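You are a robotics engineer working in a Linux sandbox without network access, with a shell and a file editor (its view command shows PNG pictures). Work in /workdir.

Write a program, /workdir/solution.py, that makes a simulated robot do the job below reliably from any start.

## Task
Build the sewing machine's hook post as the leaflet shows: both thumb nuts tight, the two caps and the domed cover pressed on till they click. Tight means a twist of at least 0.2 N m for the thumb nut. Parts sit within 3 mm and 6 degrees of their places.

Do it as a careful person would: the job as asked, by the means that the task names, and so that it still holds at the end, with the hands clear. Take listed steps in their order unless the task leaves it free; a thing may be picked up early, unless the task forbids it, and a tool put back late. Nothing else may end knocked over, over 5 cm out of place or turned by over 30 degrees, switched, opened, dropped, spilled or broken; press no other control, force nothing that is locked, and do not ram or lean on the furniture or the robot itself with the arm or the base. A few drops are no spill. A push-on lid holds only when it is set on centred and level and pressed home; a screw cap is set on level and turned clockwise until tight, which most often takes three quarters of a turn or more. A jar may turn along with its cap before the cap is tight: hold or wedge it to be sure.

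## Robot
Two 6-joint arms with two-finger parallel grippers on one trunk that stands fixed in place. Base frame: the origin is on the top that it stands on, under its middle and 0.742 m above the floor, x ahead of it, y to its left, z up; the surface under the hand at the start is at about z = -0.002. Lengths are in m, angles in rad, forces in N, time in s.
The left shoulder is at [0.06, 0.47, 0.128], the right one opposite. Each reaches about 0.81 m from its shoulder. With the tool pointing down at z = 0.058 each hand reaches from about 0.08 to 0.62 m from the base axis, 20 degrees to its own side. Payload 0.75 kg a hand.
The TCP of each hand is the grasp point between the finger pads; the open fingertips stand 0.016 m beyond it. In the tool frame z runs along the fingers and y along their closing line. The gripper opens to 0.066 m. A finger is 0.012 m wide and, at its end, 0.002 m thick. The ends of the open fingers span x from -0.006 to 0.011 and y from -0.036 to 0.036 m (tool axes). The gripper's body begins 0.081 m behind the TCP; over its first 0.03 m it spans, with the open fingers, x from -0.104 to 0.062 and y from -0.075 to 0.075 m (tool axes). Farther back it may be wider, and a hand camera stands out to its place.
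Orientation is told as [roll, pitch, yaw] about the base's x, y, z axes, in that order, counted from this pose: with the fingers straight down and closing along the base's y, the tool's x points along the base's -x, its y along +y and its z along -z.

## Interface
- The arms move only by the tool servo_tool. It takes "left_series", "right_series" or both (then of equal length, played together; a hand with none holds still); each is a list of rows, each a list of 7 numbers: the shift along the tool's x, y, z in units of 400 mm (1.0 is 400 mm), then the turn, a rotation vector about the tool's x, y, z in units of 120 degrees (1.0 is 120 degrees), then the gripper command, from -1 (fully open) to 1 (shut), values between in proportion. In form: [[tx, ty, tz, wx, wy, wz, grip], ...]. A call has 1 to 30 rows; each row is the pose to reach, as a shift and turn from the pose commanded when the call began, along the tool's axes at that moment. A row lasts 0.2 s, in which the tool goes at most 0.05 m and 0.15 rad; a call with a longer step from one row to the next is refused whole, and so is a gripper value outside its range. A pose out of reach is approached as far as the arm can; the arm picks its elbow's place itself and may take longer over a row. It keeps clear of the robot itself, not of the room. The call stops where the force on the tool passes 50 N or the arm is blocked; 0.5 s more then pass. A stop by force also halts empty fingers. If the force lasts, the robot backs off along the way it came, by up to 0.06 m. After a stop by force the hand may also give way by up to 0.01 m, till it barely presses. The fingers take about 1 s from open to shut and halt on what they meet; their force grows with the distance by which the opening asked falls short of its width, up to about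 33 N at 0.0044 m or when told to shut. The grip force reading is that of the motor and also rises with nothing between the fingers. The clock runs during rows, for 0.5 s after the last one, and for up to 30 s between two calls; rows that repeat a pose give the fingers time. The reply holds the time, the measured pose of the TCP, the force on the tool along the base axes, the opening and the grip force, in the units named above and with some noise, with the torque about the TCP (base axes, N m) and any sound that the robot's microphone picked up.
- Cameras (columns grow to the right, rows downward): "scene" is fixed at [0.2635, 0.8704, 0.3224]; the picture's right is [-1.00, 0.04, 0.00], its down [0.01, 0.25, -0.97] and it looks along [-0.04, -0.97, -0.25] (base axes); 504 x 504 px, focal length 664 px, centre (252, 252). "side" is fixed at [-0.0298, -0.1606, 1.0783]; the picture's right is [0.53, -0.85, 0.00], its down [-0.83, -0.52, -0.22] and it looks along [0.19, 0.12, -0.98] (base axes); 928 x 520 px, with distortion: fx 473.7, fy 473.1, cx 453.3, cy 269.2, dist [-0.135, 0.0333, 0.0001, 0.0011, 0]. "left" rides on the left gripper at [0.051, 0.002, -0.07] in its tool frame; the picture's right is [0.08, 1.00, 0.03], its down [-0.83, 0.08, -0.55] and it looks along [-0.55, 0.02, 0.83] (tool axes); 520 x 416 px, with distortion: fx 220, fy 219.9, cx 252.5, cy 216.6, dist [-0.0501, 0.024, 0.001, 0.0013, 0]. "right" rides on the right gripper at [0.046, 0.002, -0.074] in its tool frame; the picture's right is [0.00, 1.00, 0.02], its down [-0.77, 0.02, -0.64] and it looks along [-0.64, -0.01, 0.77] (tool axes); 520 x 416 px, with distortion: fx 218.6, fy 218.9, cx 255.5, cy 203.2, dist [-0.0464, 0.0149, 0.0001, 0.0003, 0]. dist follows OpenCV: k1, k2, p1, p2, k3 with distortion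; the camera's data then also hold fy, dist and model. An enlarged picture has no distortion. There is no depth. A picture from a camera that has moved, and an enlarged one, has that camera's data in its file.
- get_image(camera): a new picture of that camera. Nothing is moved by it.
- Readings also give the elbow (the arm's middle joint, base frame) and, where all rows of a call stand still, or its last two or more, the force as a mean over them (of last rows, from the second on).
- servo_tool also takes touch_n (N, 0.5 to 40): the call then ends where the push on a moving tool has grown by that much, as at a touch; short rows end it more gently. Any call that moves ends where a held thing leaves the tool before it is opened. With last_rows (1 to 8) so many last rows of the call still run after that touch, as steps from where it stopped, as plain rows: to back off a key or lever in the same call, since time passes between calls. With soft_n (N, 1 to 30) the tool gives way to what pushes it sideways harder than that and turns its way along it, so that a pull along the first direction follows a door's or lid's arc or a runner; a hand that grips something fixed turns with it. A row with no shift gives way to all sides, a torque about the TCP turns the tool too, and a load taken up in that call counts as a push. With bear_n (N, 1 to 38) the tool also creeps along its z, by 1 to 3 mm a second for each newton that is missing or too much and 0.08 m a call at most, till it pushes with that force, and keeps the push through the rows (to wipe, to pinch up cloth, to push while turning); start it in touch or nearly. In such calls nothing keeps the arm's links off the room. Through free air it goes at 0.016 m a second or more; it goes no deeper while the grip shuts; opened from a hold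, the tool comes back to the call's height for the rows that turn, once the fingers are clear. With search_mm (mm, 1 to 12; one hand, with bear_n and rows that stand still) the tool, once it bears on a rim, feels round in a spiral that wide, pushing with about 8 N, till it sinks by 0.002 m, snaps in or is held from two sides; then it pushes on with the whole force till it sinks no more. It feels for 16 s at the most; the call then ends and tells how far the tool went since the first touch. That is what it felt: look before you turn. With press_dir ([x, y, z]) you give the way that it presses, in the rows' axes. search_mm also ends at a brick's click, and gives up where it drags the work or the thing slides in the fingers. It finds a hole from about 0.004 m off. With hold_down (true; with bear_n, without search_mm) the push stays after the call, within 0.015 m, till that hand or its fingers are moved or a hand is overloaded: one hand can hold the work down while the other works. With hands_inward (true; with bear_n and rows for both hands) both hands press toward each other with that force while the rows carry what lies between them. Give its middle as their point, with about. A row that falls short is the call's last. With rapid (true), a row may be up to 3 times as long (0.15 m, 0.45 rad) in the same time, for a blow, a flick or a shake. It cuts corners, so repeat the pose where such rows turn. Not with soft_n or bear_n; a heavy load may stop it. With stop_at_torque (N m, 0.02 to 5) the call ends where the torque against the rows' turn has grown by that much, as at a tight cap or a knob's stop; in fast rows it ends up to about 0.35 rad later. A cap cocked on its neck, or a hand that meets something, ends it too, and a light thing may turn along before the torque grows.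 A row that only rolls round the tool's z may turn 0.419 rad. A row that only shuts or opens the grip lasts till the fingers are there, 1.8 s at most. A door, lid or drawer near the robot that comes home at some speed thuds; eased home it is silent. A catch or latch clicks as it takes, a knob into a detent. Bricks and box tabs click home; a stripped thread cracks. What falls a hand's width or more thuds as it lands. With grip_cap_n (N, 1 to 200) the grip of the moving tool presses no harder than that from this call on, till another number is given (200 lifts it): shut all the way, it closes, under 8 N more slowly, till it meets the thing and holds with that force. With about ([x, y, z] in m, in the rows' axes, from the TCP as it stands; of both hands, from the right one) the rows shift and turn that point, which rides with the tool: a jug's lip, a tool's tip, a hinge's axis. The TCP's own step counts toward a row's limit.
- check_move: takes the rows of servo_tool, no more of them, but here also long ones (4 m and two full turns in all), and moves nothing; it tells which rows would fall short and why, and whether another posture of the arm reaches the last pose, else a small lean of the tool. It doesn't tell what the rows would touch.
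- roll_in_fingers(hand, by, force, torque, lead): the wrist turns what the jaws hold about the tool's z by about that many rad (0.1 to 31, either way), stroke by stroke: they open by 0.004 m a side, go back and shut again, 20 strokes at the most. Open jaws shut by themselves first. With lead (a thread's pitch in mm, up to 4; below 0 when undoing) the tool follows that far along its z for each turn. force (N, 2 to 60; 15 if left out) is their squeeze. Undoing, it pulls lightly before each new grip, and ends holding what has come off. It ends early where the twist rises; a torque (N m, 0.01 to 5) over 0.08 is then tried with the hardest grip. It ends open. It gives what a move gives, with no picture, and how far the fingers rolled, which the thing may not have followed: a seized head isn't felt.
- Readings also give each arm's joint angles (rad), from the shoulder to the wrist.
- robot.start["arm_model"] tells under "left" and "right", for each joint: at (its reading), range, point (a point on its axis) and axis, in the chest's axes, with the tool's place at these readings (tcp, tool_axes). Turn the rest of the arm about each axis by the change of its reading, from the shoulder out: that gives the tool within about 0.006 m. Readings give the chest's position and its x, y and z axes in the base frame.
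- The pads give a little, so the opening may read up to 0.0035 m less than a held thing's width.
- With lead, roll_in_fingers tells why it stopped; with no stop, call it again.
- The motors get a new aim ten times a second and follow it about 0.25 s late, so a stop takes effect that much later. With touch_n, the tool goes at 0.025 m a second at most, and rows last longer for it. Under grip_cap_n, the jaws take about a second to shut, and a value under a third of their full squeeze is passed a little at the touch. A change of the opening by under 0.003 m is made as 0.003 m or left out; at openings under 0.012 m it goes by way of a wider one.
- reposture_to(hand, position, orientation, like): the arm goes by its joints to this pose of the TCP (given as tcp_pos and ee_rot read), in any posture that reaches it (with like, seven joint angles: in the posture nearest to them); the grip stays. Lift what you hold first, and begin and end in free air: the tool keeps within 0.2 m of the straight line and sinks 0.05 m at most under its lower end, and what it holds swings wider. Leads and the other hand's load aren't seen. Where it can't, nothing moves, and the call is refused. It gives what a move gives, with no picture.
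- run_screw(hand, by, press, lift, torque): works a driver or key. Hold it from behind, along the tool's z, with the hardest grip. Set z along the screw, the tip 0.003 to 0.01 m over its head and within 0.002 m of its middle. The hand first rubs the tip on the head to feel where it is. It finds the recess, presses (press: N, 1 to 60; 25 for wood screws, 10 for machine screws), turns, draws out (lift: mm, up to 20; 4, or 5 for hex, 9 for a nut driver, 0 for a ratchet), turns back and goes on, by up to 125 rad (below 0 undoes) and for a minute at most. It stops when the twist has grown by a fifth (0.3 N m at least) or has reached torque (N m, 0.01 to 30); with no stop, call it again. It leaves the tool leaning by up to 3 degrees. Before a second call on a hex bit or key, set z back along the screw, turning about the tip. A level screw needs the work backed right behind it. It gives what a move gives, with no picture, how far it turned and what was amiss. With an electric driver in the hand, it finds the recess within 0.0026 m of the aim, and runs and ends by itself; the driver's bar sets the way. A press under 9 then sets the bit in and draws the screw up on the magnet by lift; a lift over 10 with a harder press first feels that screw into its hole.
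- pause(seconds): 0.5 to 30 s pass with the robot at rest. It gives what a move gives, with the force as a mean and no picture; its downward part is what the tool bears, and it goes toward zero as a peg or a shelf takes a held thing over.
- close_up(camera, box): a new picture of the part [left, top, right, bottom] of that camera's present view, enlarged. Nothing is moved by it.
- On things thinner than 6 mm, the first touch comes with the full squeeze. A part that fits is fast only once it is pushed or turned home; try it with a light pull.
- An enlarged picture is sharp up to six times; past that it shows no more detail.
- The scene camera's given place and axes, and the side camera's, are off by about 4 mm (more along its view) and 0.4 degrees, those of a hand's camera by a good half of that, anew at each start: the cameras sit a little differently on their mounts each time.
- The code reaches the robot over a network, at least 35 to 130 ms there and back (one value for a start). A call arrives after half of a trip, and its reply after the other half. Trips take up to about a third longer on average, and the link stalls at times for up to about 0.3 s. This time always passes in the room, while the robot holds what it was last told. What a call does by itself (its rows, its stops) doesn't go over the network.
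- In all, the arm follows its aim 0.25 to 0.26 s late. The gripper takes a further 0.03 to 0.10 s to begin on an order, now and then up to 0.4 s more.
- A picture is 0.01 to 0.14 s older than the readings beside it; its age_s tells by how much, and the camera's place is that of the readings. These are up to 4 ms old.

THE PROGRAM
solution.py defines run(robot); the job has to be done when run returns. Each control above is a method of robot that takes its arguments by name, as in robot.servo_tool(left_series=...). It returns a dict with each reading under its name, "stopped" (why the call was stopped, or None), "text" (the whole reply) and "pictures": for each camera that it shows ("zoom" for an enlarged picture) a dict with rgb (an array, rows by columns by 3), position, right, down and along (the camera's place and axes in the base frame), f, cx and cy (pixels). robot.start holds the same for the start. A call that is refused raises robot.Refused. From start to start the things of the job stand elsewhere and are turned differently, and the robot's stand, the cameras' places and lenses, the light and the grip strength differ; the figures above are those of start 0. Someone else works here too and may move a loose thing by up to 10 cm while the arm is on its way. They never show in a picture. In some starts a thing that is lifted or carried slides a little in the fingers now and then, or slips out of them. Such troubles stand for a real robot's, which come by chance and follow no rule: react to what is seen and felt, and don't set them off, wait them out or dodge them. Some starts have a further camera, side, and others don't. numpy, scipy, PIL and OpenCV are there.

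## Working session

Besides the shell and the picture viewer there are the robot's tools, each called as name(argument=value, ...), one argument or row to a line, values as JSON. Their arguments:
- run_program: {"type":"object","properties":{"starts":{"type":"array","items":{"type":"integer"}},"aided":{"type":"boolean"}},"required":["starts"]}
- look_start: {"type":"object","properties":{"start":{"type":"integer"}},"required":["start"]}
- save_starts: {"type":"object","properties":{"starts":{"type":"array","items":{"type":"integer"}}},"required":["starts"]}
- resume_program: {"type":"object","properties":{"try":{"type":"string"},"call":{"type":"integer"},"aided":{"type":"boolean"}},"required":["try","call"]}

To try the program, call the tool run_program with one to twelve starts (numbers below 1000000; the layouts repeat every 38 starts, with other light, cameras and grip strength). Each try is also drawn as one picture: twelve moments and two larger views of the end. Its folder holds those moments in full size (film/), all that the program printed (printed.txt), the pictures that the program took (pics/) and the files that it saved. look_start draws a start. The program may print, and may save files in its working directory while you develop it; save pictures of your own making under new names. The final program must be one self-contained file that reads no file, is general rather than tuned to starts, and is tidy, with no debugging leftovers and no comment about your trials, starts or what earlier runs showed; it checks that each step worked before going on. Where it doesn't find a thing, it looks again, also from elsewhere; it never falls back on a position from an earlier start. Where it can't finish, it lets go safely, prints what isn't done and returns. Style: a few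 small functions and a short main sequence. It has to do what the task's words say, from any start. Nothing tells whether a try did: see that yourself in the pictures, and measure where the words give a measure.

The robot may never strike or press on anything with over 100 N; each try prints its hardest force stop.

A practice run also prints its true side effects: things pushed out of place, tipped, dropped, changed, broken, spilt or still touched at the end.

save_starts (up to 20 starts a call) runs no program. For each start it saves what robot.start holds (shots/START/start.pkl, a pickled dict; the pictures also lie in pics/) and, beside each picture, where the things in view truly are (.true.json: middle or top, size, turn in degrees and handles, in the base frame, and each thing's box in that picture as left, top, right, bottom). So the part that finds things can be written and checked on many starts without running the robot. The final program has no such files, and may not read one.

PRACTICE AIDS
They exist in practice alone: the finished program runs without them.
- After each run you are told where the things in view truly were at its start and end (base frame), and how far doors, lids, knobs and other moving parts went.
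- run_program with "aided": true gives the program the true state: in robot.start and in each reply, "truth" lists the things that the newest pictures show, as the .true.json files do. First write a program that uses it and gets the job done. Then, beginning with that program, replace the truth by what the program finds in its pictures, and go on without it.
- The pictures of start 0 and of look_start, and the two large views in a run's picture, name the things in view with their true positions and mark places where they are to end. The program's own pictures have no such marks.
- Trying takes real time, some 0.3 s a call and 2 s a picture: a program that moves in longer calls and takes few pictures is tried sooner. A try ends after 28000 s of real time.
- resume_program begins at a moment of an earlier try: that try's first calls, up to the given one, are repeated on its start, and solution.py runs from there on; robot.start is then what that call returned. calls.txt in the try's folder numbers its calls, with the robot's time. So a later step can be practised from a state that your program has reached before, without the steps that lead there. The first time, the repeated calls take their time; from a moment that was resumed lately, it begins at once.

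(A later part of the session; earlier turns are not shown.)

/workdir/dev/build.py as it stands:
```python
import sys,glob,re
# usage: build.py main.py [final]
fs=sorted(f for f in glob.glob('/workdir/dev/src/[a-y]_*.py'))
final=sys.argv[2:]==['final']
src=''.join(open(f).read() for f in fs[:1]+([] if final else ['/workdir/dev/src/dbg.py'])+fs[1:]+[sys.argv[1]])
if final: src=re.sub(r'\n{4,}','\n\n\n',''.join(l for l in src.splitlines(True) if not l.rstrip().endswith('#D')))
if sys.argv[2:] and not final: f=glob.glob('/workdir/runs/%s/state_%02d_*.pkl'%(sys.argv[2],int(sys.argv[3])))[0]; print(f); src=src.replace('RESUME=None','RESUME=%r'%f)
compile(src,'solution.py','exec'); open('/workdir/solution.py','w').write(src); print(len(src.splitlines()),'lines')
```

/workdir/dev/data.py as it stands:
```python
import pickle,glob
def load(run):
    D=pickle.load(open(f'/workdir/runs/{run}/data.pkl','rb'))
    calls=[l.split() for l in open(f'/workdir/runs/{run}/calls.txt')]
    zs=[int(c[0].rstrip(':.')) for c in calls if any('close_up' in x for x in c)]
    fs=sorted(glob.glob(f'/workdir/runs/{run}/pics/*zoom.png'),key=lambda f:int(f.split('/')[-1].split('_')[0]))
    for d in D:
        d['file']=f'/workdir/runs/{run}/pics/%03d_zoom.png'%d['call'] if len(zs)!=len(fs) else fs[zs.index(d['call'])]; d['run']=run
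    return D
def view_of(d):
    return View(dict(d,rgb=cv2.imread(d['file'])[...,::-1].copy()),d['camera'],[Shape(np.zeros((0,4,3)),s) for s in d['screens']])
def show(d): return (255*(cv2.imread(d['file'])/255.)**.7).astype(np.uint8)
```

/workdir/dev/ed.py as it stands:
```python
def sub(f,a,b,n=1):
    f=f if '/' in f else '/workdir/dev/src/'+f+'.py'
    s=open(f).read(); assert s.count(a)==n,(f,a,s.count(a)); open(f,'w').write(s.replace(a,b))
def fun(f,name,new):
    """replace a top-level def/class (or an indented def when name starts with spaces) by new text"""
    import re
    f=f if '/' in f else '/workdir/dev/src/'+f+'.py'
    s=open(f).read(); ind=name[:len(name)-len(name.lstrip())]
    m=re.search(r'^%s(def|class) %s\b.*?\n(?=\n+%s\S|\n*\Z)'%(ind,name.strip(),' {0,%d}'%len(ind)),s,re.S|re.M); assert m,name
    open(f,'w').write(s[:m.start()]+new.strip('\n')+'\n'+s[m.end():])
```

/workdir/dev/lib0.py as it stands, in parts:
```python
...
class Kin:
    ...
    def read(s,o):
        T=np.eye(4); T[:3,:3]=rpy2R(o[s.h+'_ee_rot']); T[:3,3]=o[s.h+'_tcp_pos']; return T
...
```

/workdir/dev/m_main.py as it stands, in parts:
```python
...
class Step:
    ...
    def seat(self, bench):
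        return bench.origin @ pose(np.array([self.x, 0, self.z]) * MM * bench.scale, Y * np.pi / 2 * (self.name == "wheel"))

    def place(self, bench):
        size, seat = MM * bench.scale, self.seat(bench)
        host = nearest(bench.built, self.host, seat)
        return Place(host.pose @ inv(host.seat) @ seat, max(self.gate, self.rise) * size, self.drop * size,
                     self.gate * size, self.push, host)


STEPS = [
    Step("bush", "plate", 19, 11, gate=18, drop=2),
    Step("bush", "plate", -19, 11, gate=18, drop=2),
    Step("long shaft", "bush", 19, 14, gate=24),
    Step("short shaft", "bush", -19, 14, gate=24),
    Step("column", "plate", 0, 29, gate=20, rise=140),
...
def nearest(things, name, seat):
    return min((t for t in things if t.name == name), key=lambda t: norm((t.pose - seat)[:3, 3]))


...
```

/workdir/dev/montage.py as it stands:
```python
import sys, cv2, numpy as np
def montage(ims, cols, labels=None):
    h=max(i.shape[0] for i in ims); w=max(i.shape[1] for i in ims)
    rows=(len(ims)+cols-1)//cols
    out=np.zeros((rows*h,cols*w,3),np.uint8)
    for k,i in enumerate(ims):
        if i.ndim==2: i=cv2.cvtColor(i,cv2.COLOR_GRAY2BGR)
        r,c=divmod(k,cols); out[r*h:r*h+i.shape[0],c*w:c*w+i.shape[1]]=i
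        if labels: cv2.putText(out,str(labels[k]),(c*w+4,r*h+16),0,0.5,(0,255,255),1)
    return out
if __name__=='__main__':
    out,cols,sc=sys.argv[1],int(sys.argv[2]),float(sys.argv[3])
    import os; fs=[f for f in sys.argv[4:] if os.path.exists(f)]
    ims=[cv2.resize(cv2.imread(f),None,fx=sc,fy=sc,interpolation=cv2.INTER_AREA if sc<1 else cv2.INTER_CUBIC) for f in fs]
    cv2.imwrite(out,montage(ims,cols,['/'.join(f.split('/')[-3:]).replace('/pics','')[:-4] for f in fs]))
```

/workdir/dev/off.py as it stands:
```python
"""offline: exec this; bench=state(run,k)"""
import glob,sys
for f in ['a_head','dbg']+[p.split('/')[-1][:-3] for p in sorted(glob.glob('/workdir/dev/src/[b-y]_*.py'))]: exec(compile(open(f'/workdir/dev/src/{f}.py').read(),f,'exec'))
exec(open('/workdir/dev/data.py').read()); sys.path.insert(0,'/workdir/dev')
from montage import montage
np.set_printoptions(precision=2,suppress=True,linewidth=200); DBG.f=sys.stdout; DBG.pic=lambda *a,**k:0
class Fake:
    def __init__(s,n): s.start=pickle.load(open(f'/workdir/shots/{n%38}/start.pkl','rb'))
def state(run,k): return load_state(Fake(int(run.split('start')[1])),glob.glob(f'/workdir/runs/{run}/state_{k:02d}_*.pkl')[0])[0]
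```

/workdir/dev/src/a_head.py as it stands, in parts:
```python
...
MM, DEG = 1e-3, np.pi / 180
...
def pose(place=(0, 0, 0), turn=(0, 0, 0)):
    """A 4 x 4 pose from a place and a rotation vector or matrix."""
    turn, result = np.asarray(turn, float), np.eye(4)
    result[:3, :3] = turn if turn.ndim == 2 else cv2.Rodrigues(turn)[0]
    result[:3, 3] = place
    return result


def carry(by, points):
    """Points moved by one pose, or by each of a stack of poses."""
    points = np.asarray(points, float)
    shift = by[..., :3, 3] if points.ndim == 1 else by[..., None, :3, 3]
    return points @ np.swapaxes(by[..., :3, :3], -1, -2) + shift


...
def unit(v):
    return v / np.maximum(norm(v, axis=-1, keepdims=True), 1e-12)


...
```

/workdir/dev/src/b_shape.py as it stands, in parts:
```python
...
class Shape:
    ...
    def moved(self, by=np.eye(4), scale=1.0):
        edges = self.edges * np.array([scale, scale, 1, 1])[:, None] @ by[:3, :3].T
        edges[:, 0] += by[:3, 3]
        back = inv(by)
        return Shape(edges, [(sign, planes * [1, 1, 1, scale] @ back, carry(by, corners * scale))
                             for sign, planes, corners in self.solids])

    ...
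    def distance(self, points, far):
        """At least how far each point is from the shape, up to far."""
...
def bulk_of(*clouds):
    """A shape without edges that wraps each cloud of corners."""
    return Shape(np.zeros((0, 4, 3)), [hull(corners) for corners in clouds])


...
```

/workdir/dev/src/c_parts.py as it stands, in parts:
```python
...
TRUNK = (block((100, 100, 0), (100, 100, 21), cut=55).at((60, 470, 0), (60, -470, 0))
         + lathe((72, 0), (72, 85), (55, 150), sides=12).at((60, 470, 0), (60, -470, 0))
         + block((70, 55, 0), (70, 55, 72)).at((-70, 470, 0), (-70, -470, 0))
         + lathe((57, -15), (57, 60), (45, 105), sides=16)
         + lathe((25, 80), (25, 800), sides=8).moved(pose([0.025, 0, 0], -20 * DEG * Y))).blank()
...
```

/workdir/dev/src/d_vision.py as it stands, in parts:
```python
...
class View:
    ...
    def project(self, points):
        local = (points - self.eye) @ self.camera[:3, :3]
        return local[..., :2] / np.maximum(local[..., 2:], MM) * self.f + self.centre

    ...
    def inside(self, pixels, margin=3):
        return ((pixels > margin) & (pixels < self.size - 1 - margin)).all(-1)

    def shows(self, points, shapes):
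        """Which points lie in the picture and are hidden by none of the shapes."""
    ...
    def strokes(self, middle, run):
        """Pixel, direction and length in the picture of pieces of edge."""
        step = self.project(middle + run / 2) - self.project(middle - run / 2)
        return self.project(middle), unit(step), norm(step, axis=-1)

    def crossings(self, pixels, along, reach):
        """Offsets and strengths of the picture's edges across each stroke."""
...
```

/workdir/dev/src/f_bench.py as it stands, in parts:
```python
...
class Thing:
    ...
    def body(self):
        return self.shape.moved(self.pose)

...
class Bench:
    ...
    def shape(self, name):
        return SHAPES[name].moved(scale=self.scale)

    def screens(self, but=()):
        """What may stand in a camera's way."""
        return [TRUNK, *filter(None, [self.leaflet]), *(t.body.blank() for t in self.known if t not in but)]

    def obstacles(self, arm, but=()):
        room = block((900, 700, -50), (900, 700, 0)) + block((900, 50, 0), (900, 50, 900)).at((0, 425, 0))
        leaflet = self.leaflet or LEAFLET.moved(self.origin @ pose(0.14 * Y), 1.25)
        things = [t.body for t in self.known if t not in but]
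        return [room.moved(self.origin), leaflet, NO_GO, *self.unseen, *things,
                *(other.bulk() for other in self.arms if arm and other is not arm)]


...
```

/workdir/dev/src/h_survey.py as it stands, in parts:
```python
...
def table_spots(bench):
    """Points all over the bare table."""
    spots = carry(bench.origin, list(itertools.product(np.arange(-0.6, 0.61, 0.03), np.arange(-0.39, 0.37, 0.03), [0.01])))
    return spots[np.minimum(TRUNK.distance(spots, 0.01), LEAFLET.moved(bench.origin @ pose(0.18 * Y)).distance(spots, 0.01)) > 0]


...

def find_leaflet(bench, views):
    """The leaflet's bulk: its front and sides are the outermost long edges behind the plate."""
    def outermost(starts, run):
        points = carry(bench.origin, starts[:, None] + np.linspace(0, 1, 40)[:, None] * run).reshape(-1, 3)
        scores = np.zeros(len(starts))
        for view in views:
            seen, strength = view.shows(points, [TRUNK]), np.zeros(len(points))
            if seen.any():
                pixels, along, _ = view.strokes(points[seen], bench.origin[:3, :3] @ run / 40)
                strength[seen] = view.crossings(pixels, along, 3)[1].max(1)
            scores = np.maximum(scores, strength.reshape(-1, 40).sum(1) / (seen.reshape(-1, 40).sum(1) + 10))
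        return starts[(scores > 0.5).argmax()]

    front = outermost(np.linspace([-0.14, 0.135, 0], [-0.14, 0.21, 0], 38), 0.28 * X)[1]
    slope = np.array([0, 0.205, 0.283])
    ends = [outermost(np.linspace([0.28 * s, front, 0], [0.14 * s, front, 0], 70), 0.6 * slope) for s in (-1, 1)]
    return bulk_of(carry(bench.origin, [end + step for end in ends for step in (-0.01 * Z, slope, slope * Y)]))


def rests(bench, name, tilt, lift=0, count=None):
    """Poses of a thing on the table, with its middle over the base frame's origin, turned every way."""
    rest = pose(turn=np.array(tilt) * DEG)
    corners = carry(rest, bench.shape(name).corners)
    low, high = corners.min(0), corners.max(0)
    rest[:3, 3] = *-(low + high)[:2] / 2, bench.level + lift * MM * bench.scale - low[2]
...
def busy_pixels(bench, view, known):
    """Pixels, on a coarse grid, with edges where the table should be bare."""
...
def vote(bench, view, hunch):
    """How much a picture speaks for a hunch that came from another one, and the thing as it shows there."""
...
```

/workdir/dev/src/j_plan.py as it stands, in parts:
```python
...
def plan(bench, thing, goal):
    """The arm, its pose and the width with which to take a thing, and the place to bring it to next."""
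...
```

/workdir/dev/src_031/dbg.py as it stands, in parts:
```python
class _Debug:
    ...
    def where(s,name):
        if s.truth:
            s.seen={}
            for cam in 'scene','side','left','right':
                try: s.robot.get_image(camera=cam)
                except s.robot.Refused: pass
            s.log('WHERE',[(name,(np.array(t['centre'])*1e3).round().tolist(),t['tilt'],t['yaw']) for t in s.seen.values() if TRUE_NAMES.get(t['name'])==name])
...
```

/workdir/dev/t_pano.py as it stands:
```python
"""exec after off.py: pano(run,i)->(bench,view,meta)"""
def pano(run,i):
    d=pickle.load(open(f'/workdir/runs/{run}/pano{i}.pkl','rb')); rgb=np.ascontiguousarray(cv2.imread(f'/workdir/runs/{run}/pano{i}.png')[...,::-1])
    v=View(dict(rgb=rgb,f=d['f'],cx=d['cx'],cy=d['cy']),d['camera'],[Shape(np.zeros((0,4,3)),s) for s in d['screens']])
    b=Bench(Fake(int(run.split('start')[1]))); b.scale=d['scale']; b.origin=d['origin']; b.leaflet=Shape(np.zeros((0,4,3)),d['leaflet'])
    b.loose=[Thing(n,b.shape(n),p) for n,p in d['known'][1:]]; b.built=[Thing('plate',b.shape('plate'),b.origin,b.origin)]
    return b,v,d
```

```bash
cd /workdir && cat > dev/t_leaf.py <<'E'
exec(open('/workdir/dev/off.py').read()); exec(open('/workdir/dev/t_pano.py').read())
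import os
def find_leaflet2(bench, views):
    def support(starts, run):
        points = carry(bench.origin, starts[..., None, :] + np.linspace(0, 1, 30)[:, None] * run).reshape(-1, 3)
        votes = np.zeros(len(points))
        for view in views:
            seen = view.shows(points, [TRUNK]) & (view.eye - points[0]) .dot(np.cross(bench.origin[:3, 0], bench.origin[:3, :3] @ slope)).__gt__(0)
            if seen.any():
                pixels, along, _ = view.strokes(points[seen], bench.origin[:3, :3] @ run / 30)
                votes[seen] += view.crossings(pixels, along, 3)[1].max(1) - 0.3
        return votes.reshape(*starts.shape[:-1], 30).sum(-1)
    slope = np.array([0, 0.445, 0.631])
    fronts, xs = np.arange(0.135, 0.2, 0.003), np.arange(0.15, 0.28, 0.002)
    F = support(np.array([(-0.16, y, 0) for y in fronts]), 0.32 * X)
    L, R = (support(np.array([[(s * x, y, 0) for x in xs] for y in fronts]), 0.38 * slope) for s in (-1, 1))
    w = xs[:, None] + xs
    tot = F[:, None, None] + L[:, :, None] + R[:, None] + np.where(abs(w - 0.42) < 0.035, 0, -np.inf)
    f, l, r = np.unravel_index(tot.argmax(), tot.shape)
    return fronts[f], -xs[l], xs[r], F[f], L[f, l], R[f, r]
def ortho(bench, views, front, xl, xr):
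    sl=unit(np.array([0, 0.445, 0.631])); u,v=np.meshgrid(np.arange(-.3,.3,.002),np.arange(.38,-.03,-.002))
    P=carry(bench.origin,(u[...,None]*X+front*Y+v[...,None]*sl).reshape(-1,3)); acc=np.zeros((len(P),3)); cnt=np.zeros(len(P))+1e-6
    for view in views:
        s=view.shows(P,[TRUNK]); px=view.project(P[s]).astype(int); acc[s]+=view.rgb[px[:,1],px[:,0]]; cnt[s]+=1
    im=np.ascontiguousarray((255*(acc/cnt[:,None]/255)**.7).reshape(*u.shape,3)[...,::-1].astype(np.uint8))
    for x in xl,xr:
        for h in np.linspace(0,.772*(xr-xl),9): cv2.circle(im,(int(round((x+.3)/.002)),int(round((.38-h)/.002))),1,(0,0,255),-1)
    return im
if __name__=='__main__':
  seen=set(); files=[]
  for r in sorted(glob.glob('runs/03[1-4]_start*'))[::-1]:
    n=int(r.split('start')[1]); r=r[5:]
    if n in seen or not os.path.exists(f'runs/{r}/pano1.pkl'): continue
    if len(sys.argv)>1 and str(n) not in sys.argv[1:]: continue
    seen.add(n); views=[]
    for i in range(1,11):
        b,v,d=pano(r,i); views.append(v)
        if not d['names']: break
    t=time.time(); e=find_leaflet2(b,views); print(r,len(views),'front %.3f x %.3f %.3f  F %.0f L %.0f R %.0f'%e,'w %.3f'%(e[2]-e[1]),'%.1fs'%(time.time()-t))
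    cv2.imwrite(f'/tmp/lf{n}.png',ortho(b,views,*e[:3])); files.append(f'/tmp/lf{n}.png')
  os.system('python3 dev/montage.py /tmp/m.png 5 1 '+' '.join(files))
E
timeout 560 python3 dev/t_leaf.py 37 34 31 25 22 21 7 4 3 17 16 1 19 10 0
```

```text
034_start37 6 front 0.189 x -0.198 0.188  F 40 L 19 R 16 w 0.386 0.5sTraceback (most recent call last):
  File "/workdir/dev/t_leaf.py", line 40, in <module>
    t=time.time(); e=find_leaflet2(b,views); print(r,len(views),'front %.3f x %.3f %.3f  F %.0f L %.0f R %.0f'%e,'w %.3f'%(e[2]-e[1]),'%.1fs'%(time.time()-t))
                     ~~~~~~~~~~~~~^^^^^^^^^
  File "/workdir/dev/t_leaf.py", line 16, in find_leaflet2
    L, R = (support(np.array([[(s * x, y, 0) for x in xs] for y in fronts]), 0.38 * slope) for s in (-1, 1))
    ^^^^
  File "/workdir/dev/t_leaf.py", line 16, in <genexpr>
    L, R = (support(np.array([[(s * x, y, 0) for x in xs] for y in fronts]), 0.38 * slope) for s in (-1, 1))
            ~~~~~~~^^^^^^^^^^^^^^^^^^^^^^^^^^^^^^^^^^^^^^^^^^^^^^^^^^^^^^^^^^^^^^^^^^^^^^^
  File "/workdir/dev/t_leaf.py", line 11, in support
    votes[seen] += view.crossings(pixels, along, 3)[1].max(1) - 0.3
                   ~~~~~~~~~~~~~~^^^^^^^^^^^^^^^^^^
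  File "d_vision", line 60, in crossings
  File "d_vision", line 60, in <genexpr>
cv2.error: OpenCV(4.12.0) /io/opencv/modules/imgproc/src/imgwarp.cpp:1713: error: (-215:Assertion failed) dst.cols < SHRT_MAX && dst.rows < SHRT_MAX && src.cols < SHRT_MAX && src.rows < SHRT_MAX in function 'remap'
```

```bash
cd /workdir && sed -i 's/np.linspace(0, 1, 30)/np.linspace(0, 1, 20)/; s#run / 30#run / 20#; s/, 30).sum(-1)/, 20).sum(-1)/' dev/t_leaf.py && timeout 560 python3 dev/t_leaf.py 37 34 31 25 22 21 7 4 3 17 16 1 19 10 0
```

```text
034_start37 6 front 0.192 x -0.198 0.198  F 28 L 11 R 10 w 0.396 0.4s
034_start34 10 front 0.177 x -0.150 0.272  F 43 L -5 R 8 w 0.422 0.5s
034_start31 6 front 0.180 x -0.204 0.208  F 43 L 3 R 11 w 0.412 0.3s
034_start25 6 front 0.162 x -0.204 0.182  F 17 L 2 R 15 w 0.386 0.3s
034_start22 9 front 0.177 x -0.230 0.204  F 43 L 4 R 18 w 0.434 0.4s
033_start21 9 front 0.198 x -0.178 0.222  F 37 L 10 R 6 w 0.400 0.3s
032_start7 10 front 0.168 x -0.258 0.182  F 52 L 14 R 9 w 0.440 0.4s
032_start4 10 front 0.195 x -0.232 0.158  F 58 L 17 R 19 w 0.390 0.5s
032_start3 7 front 0.150 x -0.154 0.244  F 38 L 15 R 6 w 0.398 0.4s
032_start17 6 front 0.195 x -0.276 0.154  F 46 L 3 R -3 w 0.430 0.4s
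032_start16 6 front 0.186 x -0.224 0.200  F 48 L 12 R 5 w 0.424 0.4s
032_start1 6 front 0.180 x -0.152 0.250  F 23 L 3 R 5 w 0.402 0.3s
031_start19 10 front 0.180 x -0.212 0.212  F 44 L 4 R 14 w 0.424 0.5s
031_start10 6 front 0.189 x -0.186 0.206  F 41 L 12 R 5 w 0.392 0.3s
031_start0 8 front 0.192 x -0.190 0.214  F 28 L 12 R 6 w 0.404 0.4s
```

View /tmp/m.png

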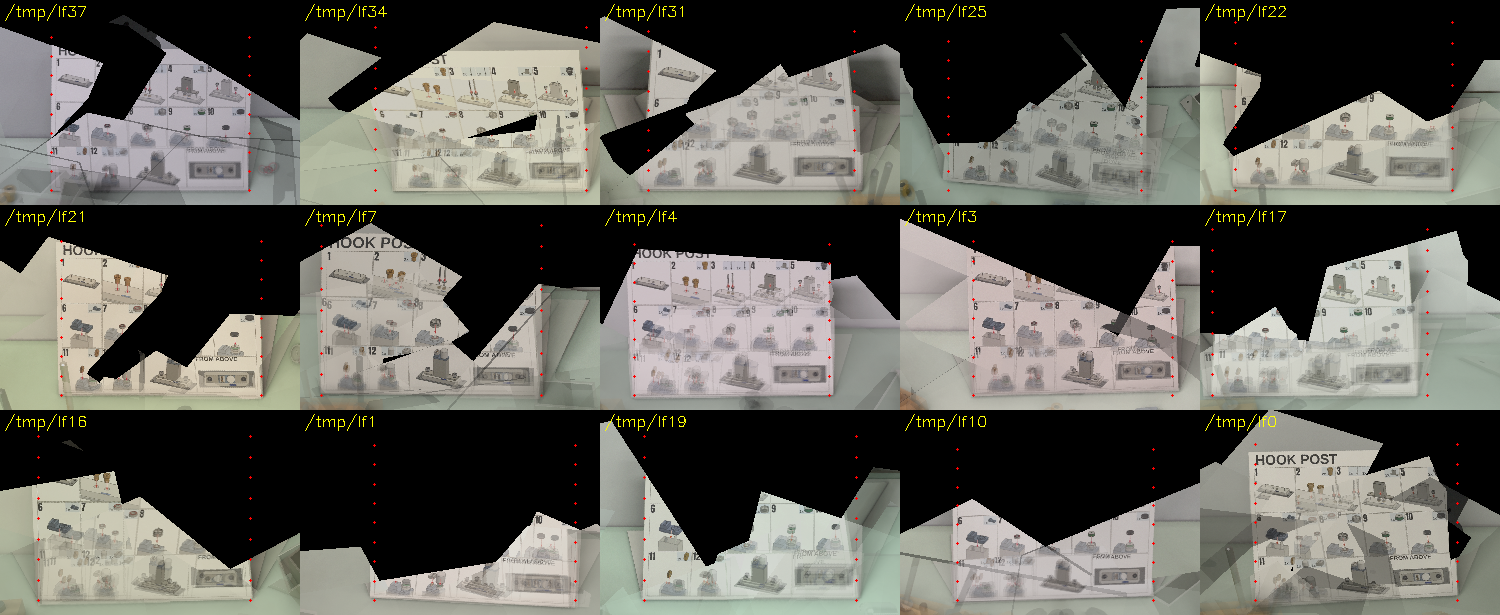

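```bash
cd /workdir && cp -r dev/src dev/src_034 && cp dev/m_main.py dev/src_034/ && python3 - <<'E'
exec(open('dev/ed.py').read())
fun('h_survey','find_leaflet','''
def find_leaflet(bench, views):
    """The leaflet's bulk, from the lines behind the plate that best pass for its foot and its two sloping sides."""
    def support(frame, starts, run):
        points = carry(frame, np.reshape(starts, (-1, 1, 3)) + np.linspace(0, 1, 20)[:, None] * run).reshape(-1, 3)
        votes = np.zeros(len(points))
        for view in views:
            seen = view.shows(points, [TRUNK])
            if seen.any():
                pixels, along, _ = view.strokes(points[seen], frame[:3, :3] @ run / 20)
                votes[seen] += view.crossings(pixels, along, 3)[1].max(1) - 0.3
        return votes.reshape(len(fronts), -1, 20).sum(2)

    fronts, halves, slope, options = np.arange(0.135, 0.2, 0.004), np.arange(0.1, 0.32, 0.003), np.array([0, 0.205, 0.29]), []
    for turn in np.arange(-3, 4, 1.5) * DEG:
        frame = bench.origin @ pose(turn=Z * turn)
        foot = support(frame, [(-0.16, y, 0) for y in fronts], 0.32 * X)
        left, right = (support(frame, [(s * x, y, 0) for y in fronts for x in halves], 0.8 * slope) for s in (-1, 1))
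        scores = np.where(abs(halves[:, None] + halves - 0.415) < 0.035, (foot + left)[:, :, None] + right[:, None], -np.inf)
        y, a, b = np.unravel_index(scores.argmax(), scores.shape)
        ends = np.array([[-halves[a] - 4 * MM, fronts[y] - 4 * MM, 0], [halves[b] + 4 * MM, fronts[y] - 4 * MM, 0]])
        options.append((scores.max(), carry(frame, np.r_[ends - 0.01 * Z, ends + slope, ends + slope * Y])))
    return bulk_of(max(options, key=lambda option: option[0])[1])
''')
sub('f_bench','pose(0.14 * Y), 1.25)','pose(0.14 * Y), 1.55)')
sub('h_survey','LEAFLET.moved(bench.origin @ pose(0.18 * Y)).distance(spots, 0.01)) > 0]','LEAFLET.moved(bench.origin @ pose(0.18 * Y), 0.55).distance(spots, 0.01)) > 0]')
E
cat > dev/t_leaf.py <<'E'
exec(open('/workdir/dev/off.py').read()); exec(open('/workdir/dev/t_pano.py').read())
import os
def ortho(bench, views, c):
    a,b=c[0]+.01*Z,c[1]+.01*Z; ex=unit(b-a); sl=unit(c[2]-a); m=(a+b)/2+.004*np.cross(Z,ex); u,v=np.meshgrid(np.arange(-.28,.28,.0028),np.arange(.34,-.04,-.0028))
    P=(u[...,None]*ex+m+v[...,None]*sl).reshape(-1,3); acc=np.zeros((len(P),3)); cnt=np.zeros(len(P))+1e-6
    for view in views:
        s=view.shows(P,[TRUNK]); px=view.project(P[s]).astype(int); acc[s]+=view.rgb[px[:,1],px[:,0]]; cnt[s]+=1
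    im=np.ascontiguousarray((255*(acc/cnt[:,None]/255)**.9).reshape(*u.shape,3)[...,::-1].astype(np.uint8))
    for x in -norm(b-a)/2,norm(b-a)/2:
        for h in np.linspace(0,.3,9): cv2.circle(im,(int(round((x+.28)/.0028)),int(round((.34-h)/.0028))),1,(0,0,255),-1)
    return im
seen=set(); files=[]
for r in sorted(glob.glob('runs/03[0-4]_start*'))[::-1]:
    n=int(r.split('start')[1]); r=r[5:]
    if n in seen or not os.path.exists(f'runs/{r}/pano1.pkl'): continue
    if len(sys.argv)>1 and str(n) not in sys.argv[1:]: continue
    seen.add(n); views=[]
    for i in range(1,11):
        if not os.path.exists(f'runs/{r}/pano{i}.pkl'): break
        b,v,d=pano(r,i); views.append(v)
        if not d['names']: break
    t=time.time(); c=find_leaflet(b,views).corners; l=carry(inv(b.origin),c); print(n,'w %.3f mid %.2f'%(norm(c[1]-c[0]),l[:2,0].mean()),end=' | ')
    cv2.imwrite(f'/tmp/{n}.png',ortho(b,views,c)); files.append(f'/tmp/{n}.png')
print(time.time()-t)
os.system('python3 dev/montage.py /tmp/m.png 7 1 '+' '.join(files))
E
timeout 560 python3 dev/t_leaf.py
```

```text
37 w 0.403 mid -0.00 | 36 w 0.391 mid 0.01 | 35 w 0.421 mid -0.01 | 34 w 0.388 mid 0.07 | 31 w 0.433 mid -0.00 | 29 w 0.391 mid -0.03 | 28 w 0.403 mid -0.03 | 25 w 0.409 mid -0.01 | 22 w 0.442 mid -0.01 | 18 w 0.391 mid 0.02 | 33 w 0.445 mid 0.03 | 27 w 0.439 mid -0.00 | 26 w 0.451 mid 0.00 | 23 w 0.430 mid -0.02 | 21 w 0.418 mid 0.02 | 7 w 0.439 mid -0.05 | 6 w 0.448 mid 0.00 | 5 w 0.433 mid 0.00 | 4 w 0.397 mid -0.04 | 3 w 0.412 mid 0.05 | 2 w 0.436 mid 0.02 | 17 w 0.430 mid -0.08 | 16 w 0.427 mid -0.01 | 14 w 0.451 mid -0.00 | 1 w 0.427 mid 0.04 | 8 w 0.424 mid 0.02 | 20 w 0.406 mid -0.02 | 19 w 0.442 mid 0.00 | 13 w 0.436 mid 0.00 | 12 w 0.394 mid 0.01 | 10 w 0.409 mid 0.01 | 0 w 0.397 mid 0.01 |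 2.5197653770446777
```

View /tmp/m.png

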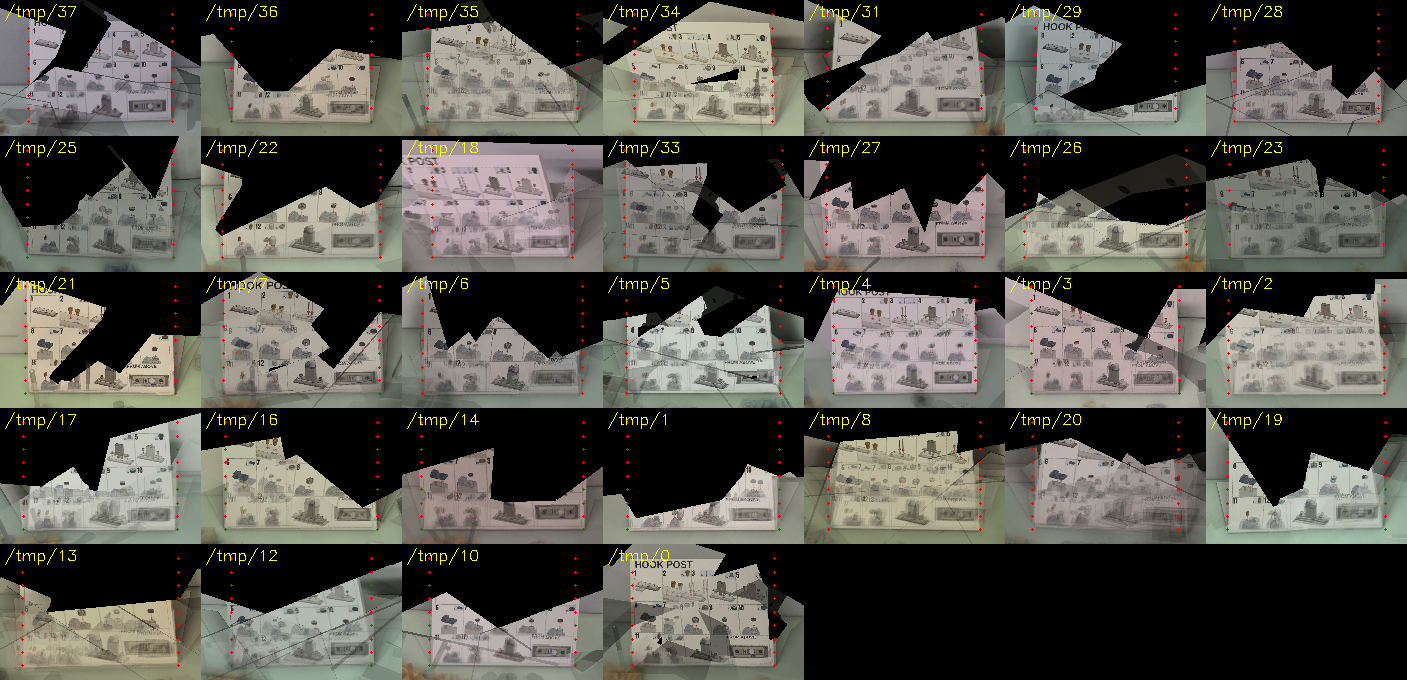

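```bash
cd /workdir && cat > dev/t_allplans.py <<'E'
exec(open('/workdir/dev/off.py').read()); exec(open('/workdir/dev/t_pano.py').read()); exec(open('/workdir/dev/m_main.py').read())
import os
for r in sys.argv[1:]:
    views=[]
    for i in range(1,11):
        b,v,d=pano(r,i); views.append(v)
        if not d['names']: break
    leaf=find_leaflet(b,views)
    for k in (8,):
        bench=state(r,k); bench.leaflet=leaf; st=STEPS[k]
        try: plan(bench,nearest(bench.loose,st.name,st.seat(bench)),st.place(bench))
        except Trouble as t: print(r,t)
E
python3 dev/t_allplans.py 034_start37; grep -h "\] plan " runs/03[234]_*/log.txt | grep -v "plan press" | awk '{for(i=1;i<=NF;i++) if($i=="via") print $(i-1), $5, $6}' | sort -rn | head -12 | tr '\n' ';'
```

```text
[870 0s 3r] plan bearing 1.215 via 0 right 1 lean -30
5.293 wheel 5.293;5.242 bush 5.242;4.2 dome 4.2;3.942 hook 3.942;3.887 head plate;3.579 nut 3.579;3.565 wheel 3.565;3.318 needle cap;3.296 column 3.296;3.228 head plate;3.083 nut 3.083;2.931 wheel 2.931;
```

```bash
cd /workdir && cat dev/vf; ls runs/034_start36 | grep -v '^v0\|^v1\|^pano\|^state'; ls runs/034_start36/pics | head -5; ls runs/034_start36/pics | wc -l; ls runs/034_start36/film; tail -3 runs/034_start36/calls.txt; grep -c . runs/034_start36/calls.txt; df -h /workdir | tail -1; du -sh runs; python3 dev/build.py dev/m_main.py
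```

```text
#!/usr/bin/env python3
# vf PREFIX: verdict lines for runs
import sys,re,glob,pickle,os,numpy as np
for d in sorted(glob.glob('/workdir/runs/%s*'%sys.argv[1]),key=lambda d:int(re.findall(r'\d+',d)[-1])):
    if not os.path.exists(d+'/log.txt'): continue
    L=open(d+'/log.txt').read().split('\n'); k=-1; snaps=[]; tw={}; tr=[]; hard=0; thud=[]
    for l in L:
        m=re.match(r'\[(\d+) \S+ \S+\] +(\S+)(.*)',l)
        if not m: continue
        c,tag,r=m.groups()
        if tag=='STEP': k=int(r)
        if tag=='heard': (snaps if 'snap' in r or 'click' in r else thud).append(k)
        if tag=='twist': tw[k]=r.split()
        if tag=='TROUBLE': tr.append('%d@%s%s'%(k,c,r.split('[')[0][:42]))
    print(d.split('/')[-1],'last step',k,'snaps',snaps,'other',thud,'nuts',[(v[0],v[1],v[2]) for v in tw.values()],tr)
calls.txt
data.pkl
end.pkl
film
film.png
log.txt
moves.pkl
pics
printed.txt
solution.py
000_left.json
000_left.png
000_right.json
000_right.png
000_scene.json
434
00_0s.png
01_59s.png
02_151s.png
03_220s.png
04_342s.png
05_529s.png
06_810s.png
07_1051s.png
08_1298s.png
09_1518s.png
10_1868s.png
11_2131s.png
1216 2130.6 s servo_tool
1217 2130.7 s get_image
1218 2130.8 s get_image
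1218
/dev/vda        252G   11G   71G  14% /
9.3G	runs
1811 lines
```

run_program(
  starts=[75,47,70,68,62,53,49,38,46,48],
  aided=true,
)

```text
start 75: the simulator could not run this start; take another

start 47: the program ran to its end; ended at 1474 s after 1083 calls; force stops 0; side effects: none; picture: runs/035_start47/film.png
truly, at the start (base frame, m): flanged bush middle [0.095, -0.226, 0.011], turned 13.0 degrees; short feed shaft middle [0.377, -0.333, 0.071], turned -99.0 degrees; flanged bush middle [0.566, 0.339, 0.011], turned -61.0 degrees; long hook shaft middle [0.347, -0.26, 0.08], turned -173.0 degrees; post column middle [0.446, 0.17, 0.055], turned -110.0 degrees; head plate middle [0.384, -0.091, 0.013], turned 97.0 degrees; ball bearing middle [0.216, 0.025, 0.001], turned 153.0 degrees; rotary hook middle [0.23, 0.119, 0.011], turned -107.0 degrees; green bobbin middle [0.103, -0.11, 0.003], turned 164.0 degrees; feed wheel middle [0.227, 0.181, 0.016], turned 81.0 degrees; thumb nut middle [0.206, -0.066, 0.01], turned -50.0 degrees; thumb nut middle [0.157, 0.108, 0.01], turned -120.0 degrees; bobbin cap middle [0.256, -0.248, 0.002], turned -131.0 degrees; needle plate cap middle [0.188, 0.343, 0.005], turned 113.0 degrees; domed cover middle [0.292, -0.159, 0.019], turned 159.0 degrees; slotted block middle [0.226, 0.181, 0.005], turned -99.0 degrees
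truly, at the end (base frame, m): short feed shaft middle [0.324, 0.018, 0.078], turned -110.0 degrees; long hook shaft middle [0.328, 0.054, 0.087], turned 166.0 degrees; post column middle [0.326, 0.036, 0.082], turned -97.0 degrees; head plate middle [0.384, -0.091, 0.013], turned 97.0 degrees; ball bearing middle [0.216, 0.025, 0.001], turned 153.0 degrees; rotary hook middle [0.23, 0.119, 0.011], turned -107.0 degrees; green bobbin middle [0.103, -0.11, 0.003], turned 164.0 degrees; feed wheel middle [0.227, 0.181, 0.016], turned 81.0 degrees; thumb nut middle [0.337, 0.116, 0.046], turned -154.0 degrees; thumb nut middle [0.062, 0.121, 0.01], turned -120.0 degrees; bobbin cap middle [0.256, -0.248, 0.002], turned -131.0 degrees; needle plate cap middle [0.188, 0.343, 0.005], turned 113.0 degrees; domed cover middle [0.292, -0.159, 0.019], turned 159.0 degrees; shaft block middle [0.358, -0.298, 0.013], turned 112.0 degrees; slotted block middle [0.226, 0.181, 0.005], turned -99.0 degrees
the nut is not where it was
the nut is not where it was
not found: nut
the nut could not be fitted; not done: nut, head plate, bearing, hook, bobbin, bobbin cap, wheel, needle cap, dome

start 70: the simulator could not run this start; take another

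start 68: the simulator could not run this start; take another

start 62: the simulator could not run this start; take another

start 53: the simulator could not run this start; take another

start 49: the simulator could not run this start; take another

start 38: the simulator could not run this start; take another

start 46: the simulator could not run this start; take another

start 48: the simulator could not run this start; take another
```

```bash
cd /workdir; free -m | head -2; ls -d runs/035*; for d in runs/035*; do echo $d $(ls $d | wc -l) $(tail -1 $d/log.txt 2>/dev/null | cut -c1-80); done; dev/vf 035; grep -n "STEP 6" runs/035_start47/log.txt; awk '/STEP 6/{f=1} f' runs/035_start47/log.txt | grep -v settle | cut -c1-150 | head -60
```

```text
               total        used        free      shared  buff/cache   available
Mem:            3984         412        3032          13         830        3571
runs/035_start38
runs/035_start46
runs/035_start47
runs/035_start48
runs/035_start49
runs/035_start53
runs/035_start62
runs/035_start68
runs/035_start70
runs/035_start75
runs/035_start38 144 [1026 1791s 1738r] gripped 5.1 6.374 [-0.1 0.32 -0. -0.46 1.94 -1.46]
runs/035_start46 137 [937 1669s 1698r] sink [-0.44 -1.1 -0.59 0.37 -0.6 -0.96] [ 2.7 4.2 12.3]
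runs/035_start47 166 [1083 1473s 1472r] END
runs/035_start48 134 [980 1700s 1703r] r 1 [337.6 -16.7 198.4] F [-0.15 -0.15 1.63] T [0.17, -0
runs/035_start49 134 [995 1750s 1653r] sink [ 0.12 -0.25 -1.78 -3.98 3.36 0.79] [1. 2.1 3. ] [-0
runs/035_start53 116 [950 1670s 1659r] sink [ 0.53 -0.03 -12.06 -1.16 -0.99 -2.82] [ 0.1 -0.2
runs/035_start62 136 [1049 1843s 1738r] sink [-0.08 -0.55 -6.16 5.46 1.37 -5.23] [ 4.4 10. 1.9]
runs/035_start68 128 [953 1701s 1701r] load 0.7697 [ 0.7 0.1 -2.2 -10.65 15.33 2.76]
runs/035_start70 150 [1174 1715s 1688r] twist 88 0 0.2102 22.3
runs/035_start75 141 [1097 1906s 1739r] settle [-0.64 -0.71 -3.34 2.38 -2.55 3.62] [1.6 2.5 1.1]
035_start38 last step 12 snaps [11] other [] nuts [('26', '3', '-0.09625'), ('26', '0', '0.314')] ['7@777 the head plate has slipped out of the fin']
035_start46 last step 11 snaps [] other [] nuts [('22', '0', '0.1469'), ('17', '0', '0.2129')] ['10@782 the bobbin is not where it was ']
035_start47 last step 6 snaps [] other [] nuts [('23', '3', '-0.2029')] ['5@383 the nut is not where it was ', '6@766 the nut is not where it was ', '6@1073 not found: nut ']
035_start48 last step 11 snaps [11] other [] nuts [('25', '3', '-0.2163'), ('25', '3', '-0.1669')] ['6@529 the nut is not where it was ']
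035_start49 last step 11 snaps [] other [] nuts [('24', '3', '-0.4112'), ('24', '3', '-0.3572')] []
035_start53 last step 8 snaps [] other [] nuts [('25', '0', '0.0513'), ('25', '3', '-0.05044')] []
035_start62 last step 11 snaps [] other [] nuts [('26', '3', '-0.2997'), ('27', '3', '-0.2993')] ['10@952 the bobbin is not where it was ']
035_start68 last step 10 snaps [] other [] nuts [('26', '3', '-0.05867'), ('23', '0', '0.1718')] []
035_start70 last step 6 snaps [] other [] nuts [('22', '3', '-0.3565'), ('88', '0', '0.2102')] []
035_start75 last step 11 snaps [] other [] nuts [('28', '3', '-0.2943'), ('28', '3', '-0.2295')] ['7@857 the head plate is not where it was ']
341:[759 1154s 1167r] STEP 6
[759 1154s 1167r] STEP 6
[759 1154s 1167r] mem 350
[759 1154s 1167r] plan nut 1.385 via 0 right 2 lean 45
[766 1167s 1174r] pre nut 0.1509 [-16.    -4.41  -0.65  -0.3    0.04  68.64]
[766 1167s 1174r] TROUBLE the nut is not where it was ['    locate(bench, arm, thing, least)', '    ~~~~~~^^^^^^^^^^^^^^^^^^^^^^^^^^', '  File "soluti
[772 1167s 1178r] WHERE [('nut', [337.0, 116.0, 46.0], 0, -154.0), ('nut', [62.0, 121.0, 10.0], 0, -120.0)]
[787 1180s 1190r] pano 23 missing 1 ['nut']
[800 1193s 1201r] pano 24 missing 1 ['nut']
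[813 1206s 1212r] pano 25 missing 1 ['nut']
[824 1211s 1219r] pano 26 missing 1 ['nut']
[837 1226s 1231r] pano 27 missing 1 ['nut']
[848 1232s 1239r] pano 28 missing 1 ['nut']
[859 1237s 1246r] pano 29 missing 1 ['nut']
[873 1253s 1258r] pano 30 missing 1 ['nut']
[886 1267s 1269r] pano 31 missing 1 ['nut']
[898 1275s 1281r] pano 32 missing 1 ['nut']
[911 1290s 1293r] pano 33 missing 1 ['nut']
[923 1301s 1305r] pano 34 missing 1 ['nut']
[934 1309s 1316r] pano 35 missing 1 ['nut']
[947 1324s 1330r] pano 36 missing 1 ['nut']
[960 1338s 1343r] pano 37 missing 1 ['nut']
[973 1353s 1357r] pano 38 missing 1 ['nut']
[985 1364s 1368r] pano 39 missing 1 ['nut']
[997 1375s 1382r] pano 40 missing 1 ['nut']
[1010 1392s 1396r] pano 41 missing 1 ['nut']
[1023 1409s 1411r] pano 42 missing 1 ['nut']
[1035 1422s 1423r] pano 43 missing 1 ['nut']
[1048 1435s 1436r] pano 44 missing 1 ['nut']
[1061 1448s 1449r] pano 45 missing 1 ['nut']
[1073 1462s 1464r] pano 46 missing 1 ['nut']
[1073 1462s 1464r] TROUBLE not found: nut ['    survey(bench)', '    ~~~~~~^^^^^^^', '  File "solution.py", line 1237, in survey']
[1079 1462s 1468r] WHERE [('nut', [337.0, 116.0, 46.0], 0, -154.0), ('nut', [62.0, 121.0, 10.0], 0, -120.0)]
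[1083 1473s 1472r] END
```

```bash
cd /workdir && awk '/STEP 6/{f=1} f' runs/035_start70/log.txt | grep -v "settle\|sink\| F \[" | cut -c1-150 | head -42; ls runs/035_start70 | grep '^v' | tail -28 | tr '\n' ' '
```

```text
[534 899s 962r] STEP 6
[534 899s 962r] mem 311
[534 899s 963r] plan nut 0.4675 via 0 left 0 lean -15
[540 914s 971r] pre nut 0.5331 [ -2.1    1.46   5.39   3.08  -2.2  -63.68]
[542 916s 972r] pre nut 0.5785 [  0.32  -0.16   0.93   0.42   4.6  -17.06]
[547 924s 975r] gripped 25.2 26.44 [ 0.32  0.39 -1.   -1.64  1.31 -5.55]
[549 927s 978r] load 0.605 [-0.82  0.18  0.43 -2.16  2.24  0.83]
[551 931s 982r] align 0.6794 [-0.09 -0.57  0.78  0.06  0.21  2.87]
[551 931s 983r] load 0.5646 [-0.25  0.05  0.57  0.54 10.27  0.02]
[554 935s 986r] align 0.657 [-0.21 -0.8   0.65 -0.01  0.14  0.7 ]
[554 935s 986r] load 0.5591 [ 0.07 -0.   -0.14 -0.15 -5.82  0.25]
[564 954s 1000r]   relaxed [-0.5   0.94 -6.23  6.72  3.92 -0.62] [ 0.4 -0.4  6.6]
[565 954s 1000r] align 0.7213 [-0.25 -0.68  0.77 -0.02  0.15  0.14]
[565 954s 1000r] load 0.5796 [-0.28 -0.03  0.3   6.27 25.61 -1.62]
[565 954s 1000r] left 5.759
[569 959s 1003r] align 0.694 [-0.1  -0.47  0.46  0.01  0.24  1.33]
[569 959s 1003r] CHECK nut 0.595 1151 [ 0.14 -0.35  6.72] [ 0.11 -0.06  0.  ] 0.9959
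[569 959s 1003r] stroke 8.305 left 6 60
[572 966s 1007r] align 0.5722 [ 0.15 -2.45  2.26 -0.02 -0.08  2.89]
[572 966s 1007r] CHECK nut 0.6235 1567 [ 0.08 -0.52  7.4 ] [-0.79 -0.27  0.  ] 0.9957
[575 975s 1012r] twist 0 0 -0.1524 25.1
[581 985s 1019r] twist 1 0 -0.092 24.8
[588 998s 1027r] twist 2 0 0.007457 25.1
[594 1008s 1034r] twist 3 0 -0.03782 24.6
[600 1019s 1041r] twist 4 0 -0.004496 25.1
[604 1024s 1044r] align 0.2829 [ 1.7  -1.67 -0.4   0.    0.09  1.43]
[604 1024s 1044r] CHECK nut 0.7959 788.8 [0.7  0.01 6.95] [ 1.4  -0.21  0.  ] 0.9961
[608 1032s 1050r] twist 5 0 -0.02709 24.8
[613 1042s 1057r] twist 6 0 -0.001254 24.8
[622 1056s 1065r] twist 7 0 -0.0244 25.1
[628 1066s 1071r] twist 8 0 -0.08195 24.8
[633 1076s 1078r] twist 9 0 -0.1215 25.2
[637 1080s 1081r] align 0.2901 [ 1.63 -1.95 -0.25  0.02  0.04  0.97]
[637 1080s 1081r] CHECK nut 0.8264 1189 [ 0.81 -0.19  5.75] [-0.04 -0.74  0.  ] 0.9961
[644 1092s 1090r] twist 10 0 -0.1143 24.6
[650 1105s 1098r] twist 11 0 -0.01694 25.2
[656 1116s 1106r] twist 12 0 -0.1343 24.6
[661 1126s 1113r] twist 13 0 -0.04052 25.2
[666 1136s 1121r] twist 14 0 -0.0265 24.6
[670 1141s 1125r] align 0.2795 [ 2.17 -1.69 -0.21 -0.01  0.06 -0.26]
[670 1141s 1125r] CHECK nut 0.8004 1183 [1.   0.14 4.77] [-0.32 -1.01  0.  ] 0.9961
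[675 1151s 1132r] twist 15 0 -0.08733 25.1
v0968_check.jpg v0974_check.jpg v0981_check.jpg v0990_check.jpg v0996_check.jpg v1002_check.jpg v1011_check.jpg v1017_check.jpg v1029_check.jpg v1036_check.jpg v1042_check.jpg v1049_check.jpg v1055_check.jpg v1061_check.jpg v1067_check.jpg v1077_check.jpg v1083_check.jpg v1089_check.jpg v1096_check.jpg v1102_check.jpg v1114_check.jpg v1129_check.jpg v1135_check.jpg v1141_check.jpg v1148_check.jpg v1154_check.jpg v1161_check.jpg v1167_check.jpg 
```

```bash
cd /workdir && cat > /tmp/a47.py <<'E'
exec(open('/workdir/dev/off.py').read()); exec(open('/workdir/dev/t_pano.py').read())
import os
fs=[]
for i in range(23,47):
    b,v,d=pano('035_start47',i)
    th=Thing('nut',b.shape('nut'),pose([.062,.121,b.level]))
    px=v.project(th.middle)
    if not v.inside(px): print(i,'out'); continue
    m,seen=vote(b,v,th)
    sc=b.screens()
    print(i,'eye',v.eye,'shows %.2f'%v.shows(th.body.edges[::5,0]+8*MM*Z,sc).mean(),'merit %.2f'%m,'q %.2f'%getattr(seen,'q',0),np.round(getattr(seen,'tint',0),2),'busy',(norm(busy_pixels(b,v,sc)-px,axis=1)<40).sum())
    x,y=px.astype(int); im=np.pad(v.rgb,((90,90),(90,90),(0,0)))[y:y+180,x:x+180,::-1]; cv2.imwrite(f'/tmp/{i}.png',im); fs.append(f'/tmp/{i}.png')
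print([(h[0],(h[1][:3,3]*1e3).round(),h[2]) for h in d['hunches']][:6])
os.system('python3 dev/montage.py /tmp/m.png 8 1 '+' '.join(fs))
E
python3 /tmp/a47.py | cut -c1-400
```

```text
23 out
24 eye [ 0.34 -0.22  0.41] shows 0.00 merit -0.00 q 0.00 [-1.7  -0.05] busy 0
25 eye [ 0.32 -0.11  0.4 ] shows 0.00 merit -0.00 q 0.00 [-1.56 -0.03] busy 0
26 eye [ 0.39 -0.35  0.43] shows 0.00 merit 0.00 q 0.00 0 busy 0
27 eye [0.23 0.   0.39] shows 0.00 merit -0.00 q 0.00 [-0.22 -0.03] busy 0
28 out
29 out
30 eye [0.45 0.08 0.36] shows 0.00 merit -0.00 q 0.00 [-1.71 -0.07] busy 0
31 eye [0.31 0.69 0.33] shows 0.00 merit 0.00 q 0.00 0 busy 0
32 eye [0.32 0.08 0.37] shows 0.00 merit -0.00 q 0.00 [ 0.03 -0.02] busy 0
33 out
34 out
35 eye [ 0.34 -0.05  0.37] shows 0.00 merit -0.00 q 0.00 [-0.21 -0.01] busy 0
36 out
37 eye [ 0.23 -0.07  0.42] shows 0.00 merit -0.00 q 0.00 [-1.56  0.04] busy 0
38 eye [ 0.5  -0.22  0.34] shows 0.00 merit 0.00 q 0.00 0 busy 0
39 eye [ 0.19 -0.18  0.35] shows 0.00 merit -0.00 q 0.00 [-2.06  0.06] busy 0
40 eye [ 0.35 -0.17  0.33] shows 0.00 merit -0.00 q 0.00 [-1.75 -0.05] busy 0
41 eye [0.33 0.04 0.34] shows 0.00 merit -0.00 q 0.00 [ 0.07 -0.02] busy 0
42 eye [ 0.45 -0.09  0.35] shows 0.00 merit -0.00 q 0.00 [-1.72 -0.06] busy 0
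43 out
44 eye [0.31 0.14 0.4 ] shows 0.00 merit -0.00 q 0.00 [-1.12 -0.08] busy 0
45 eye [0.24 0.05 0.4 ] shows 0.00 merit -0.00 q 0.00 [-0.88 -0.09] busy 0
46 out
[('wheel', array([222., 185.,  20.]), [0, np.float32(-0.0), np.float64(0.18), 0, np.float32(-0.0), 0, 0, np.float64(0.08), 0, np.float64(0.14), 0, 0, np.float64(0.11), np.float64(0.05), np.float32(-0.0), 0, np.float64(0.22), np.float64(0.21), np.float64(0.0), np.float64(0.05), np.float64(0.0), np.float32(-0.0), np.float32(-0.0), 0]), ('nut', array([ 795., -164.,    9.]), [-0.08, 0, np.float32(-0.0
```

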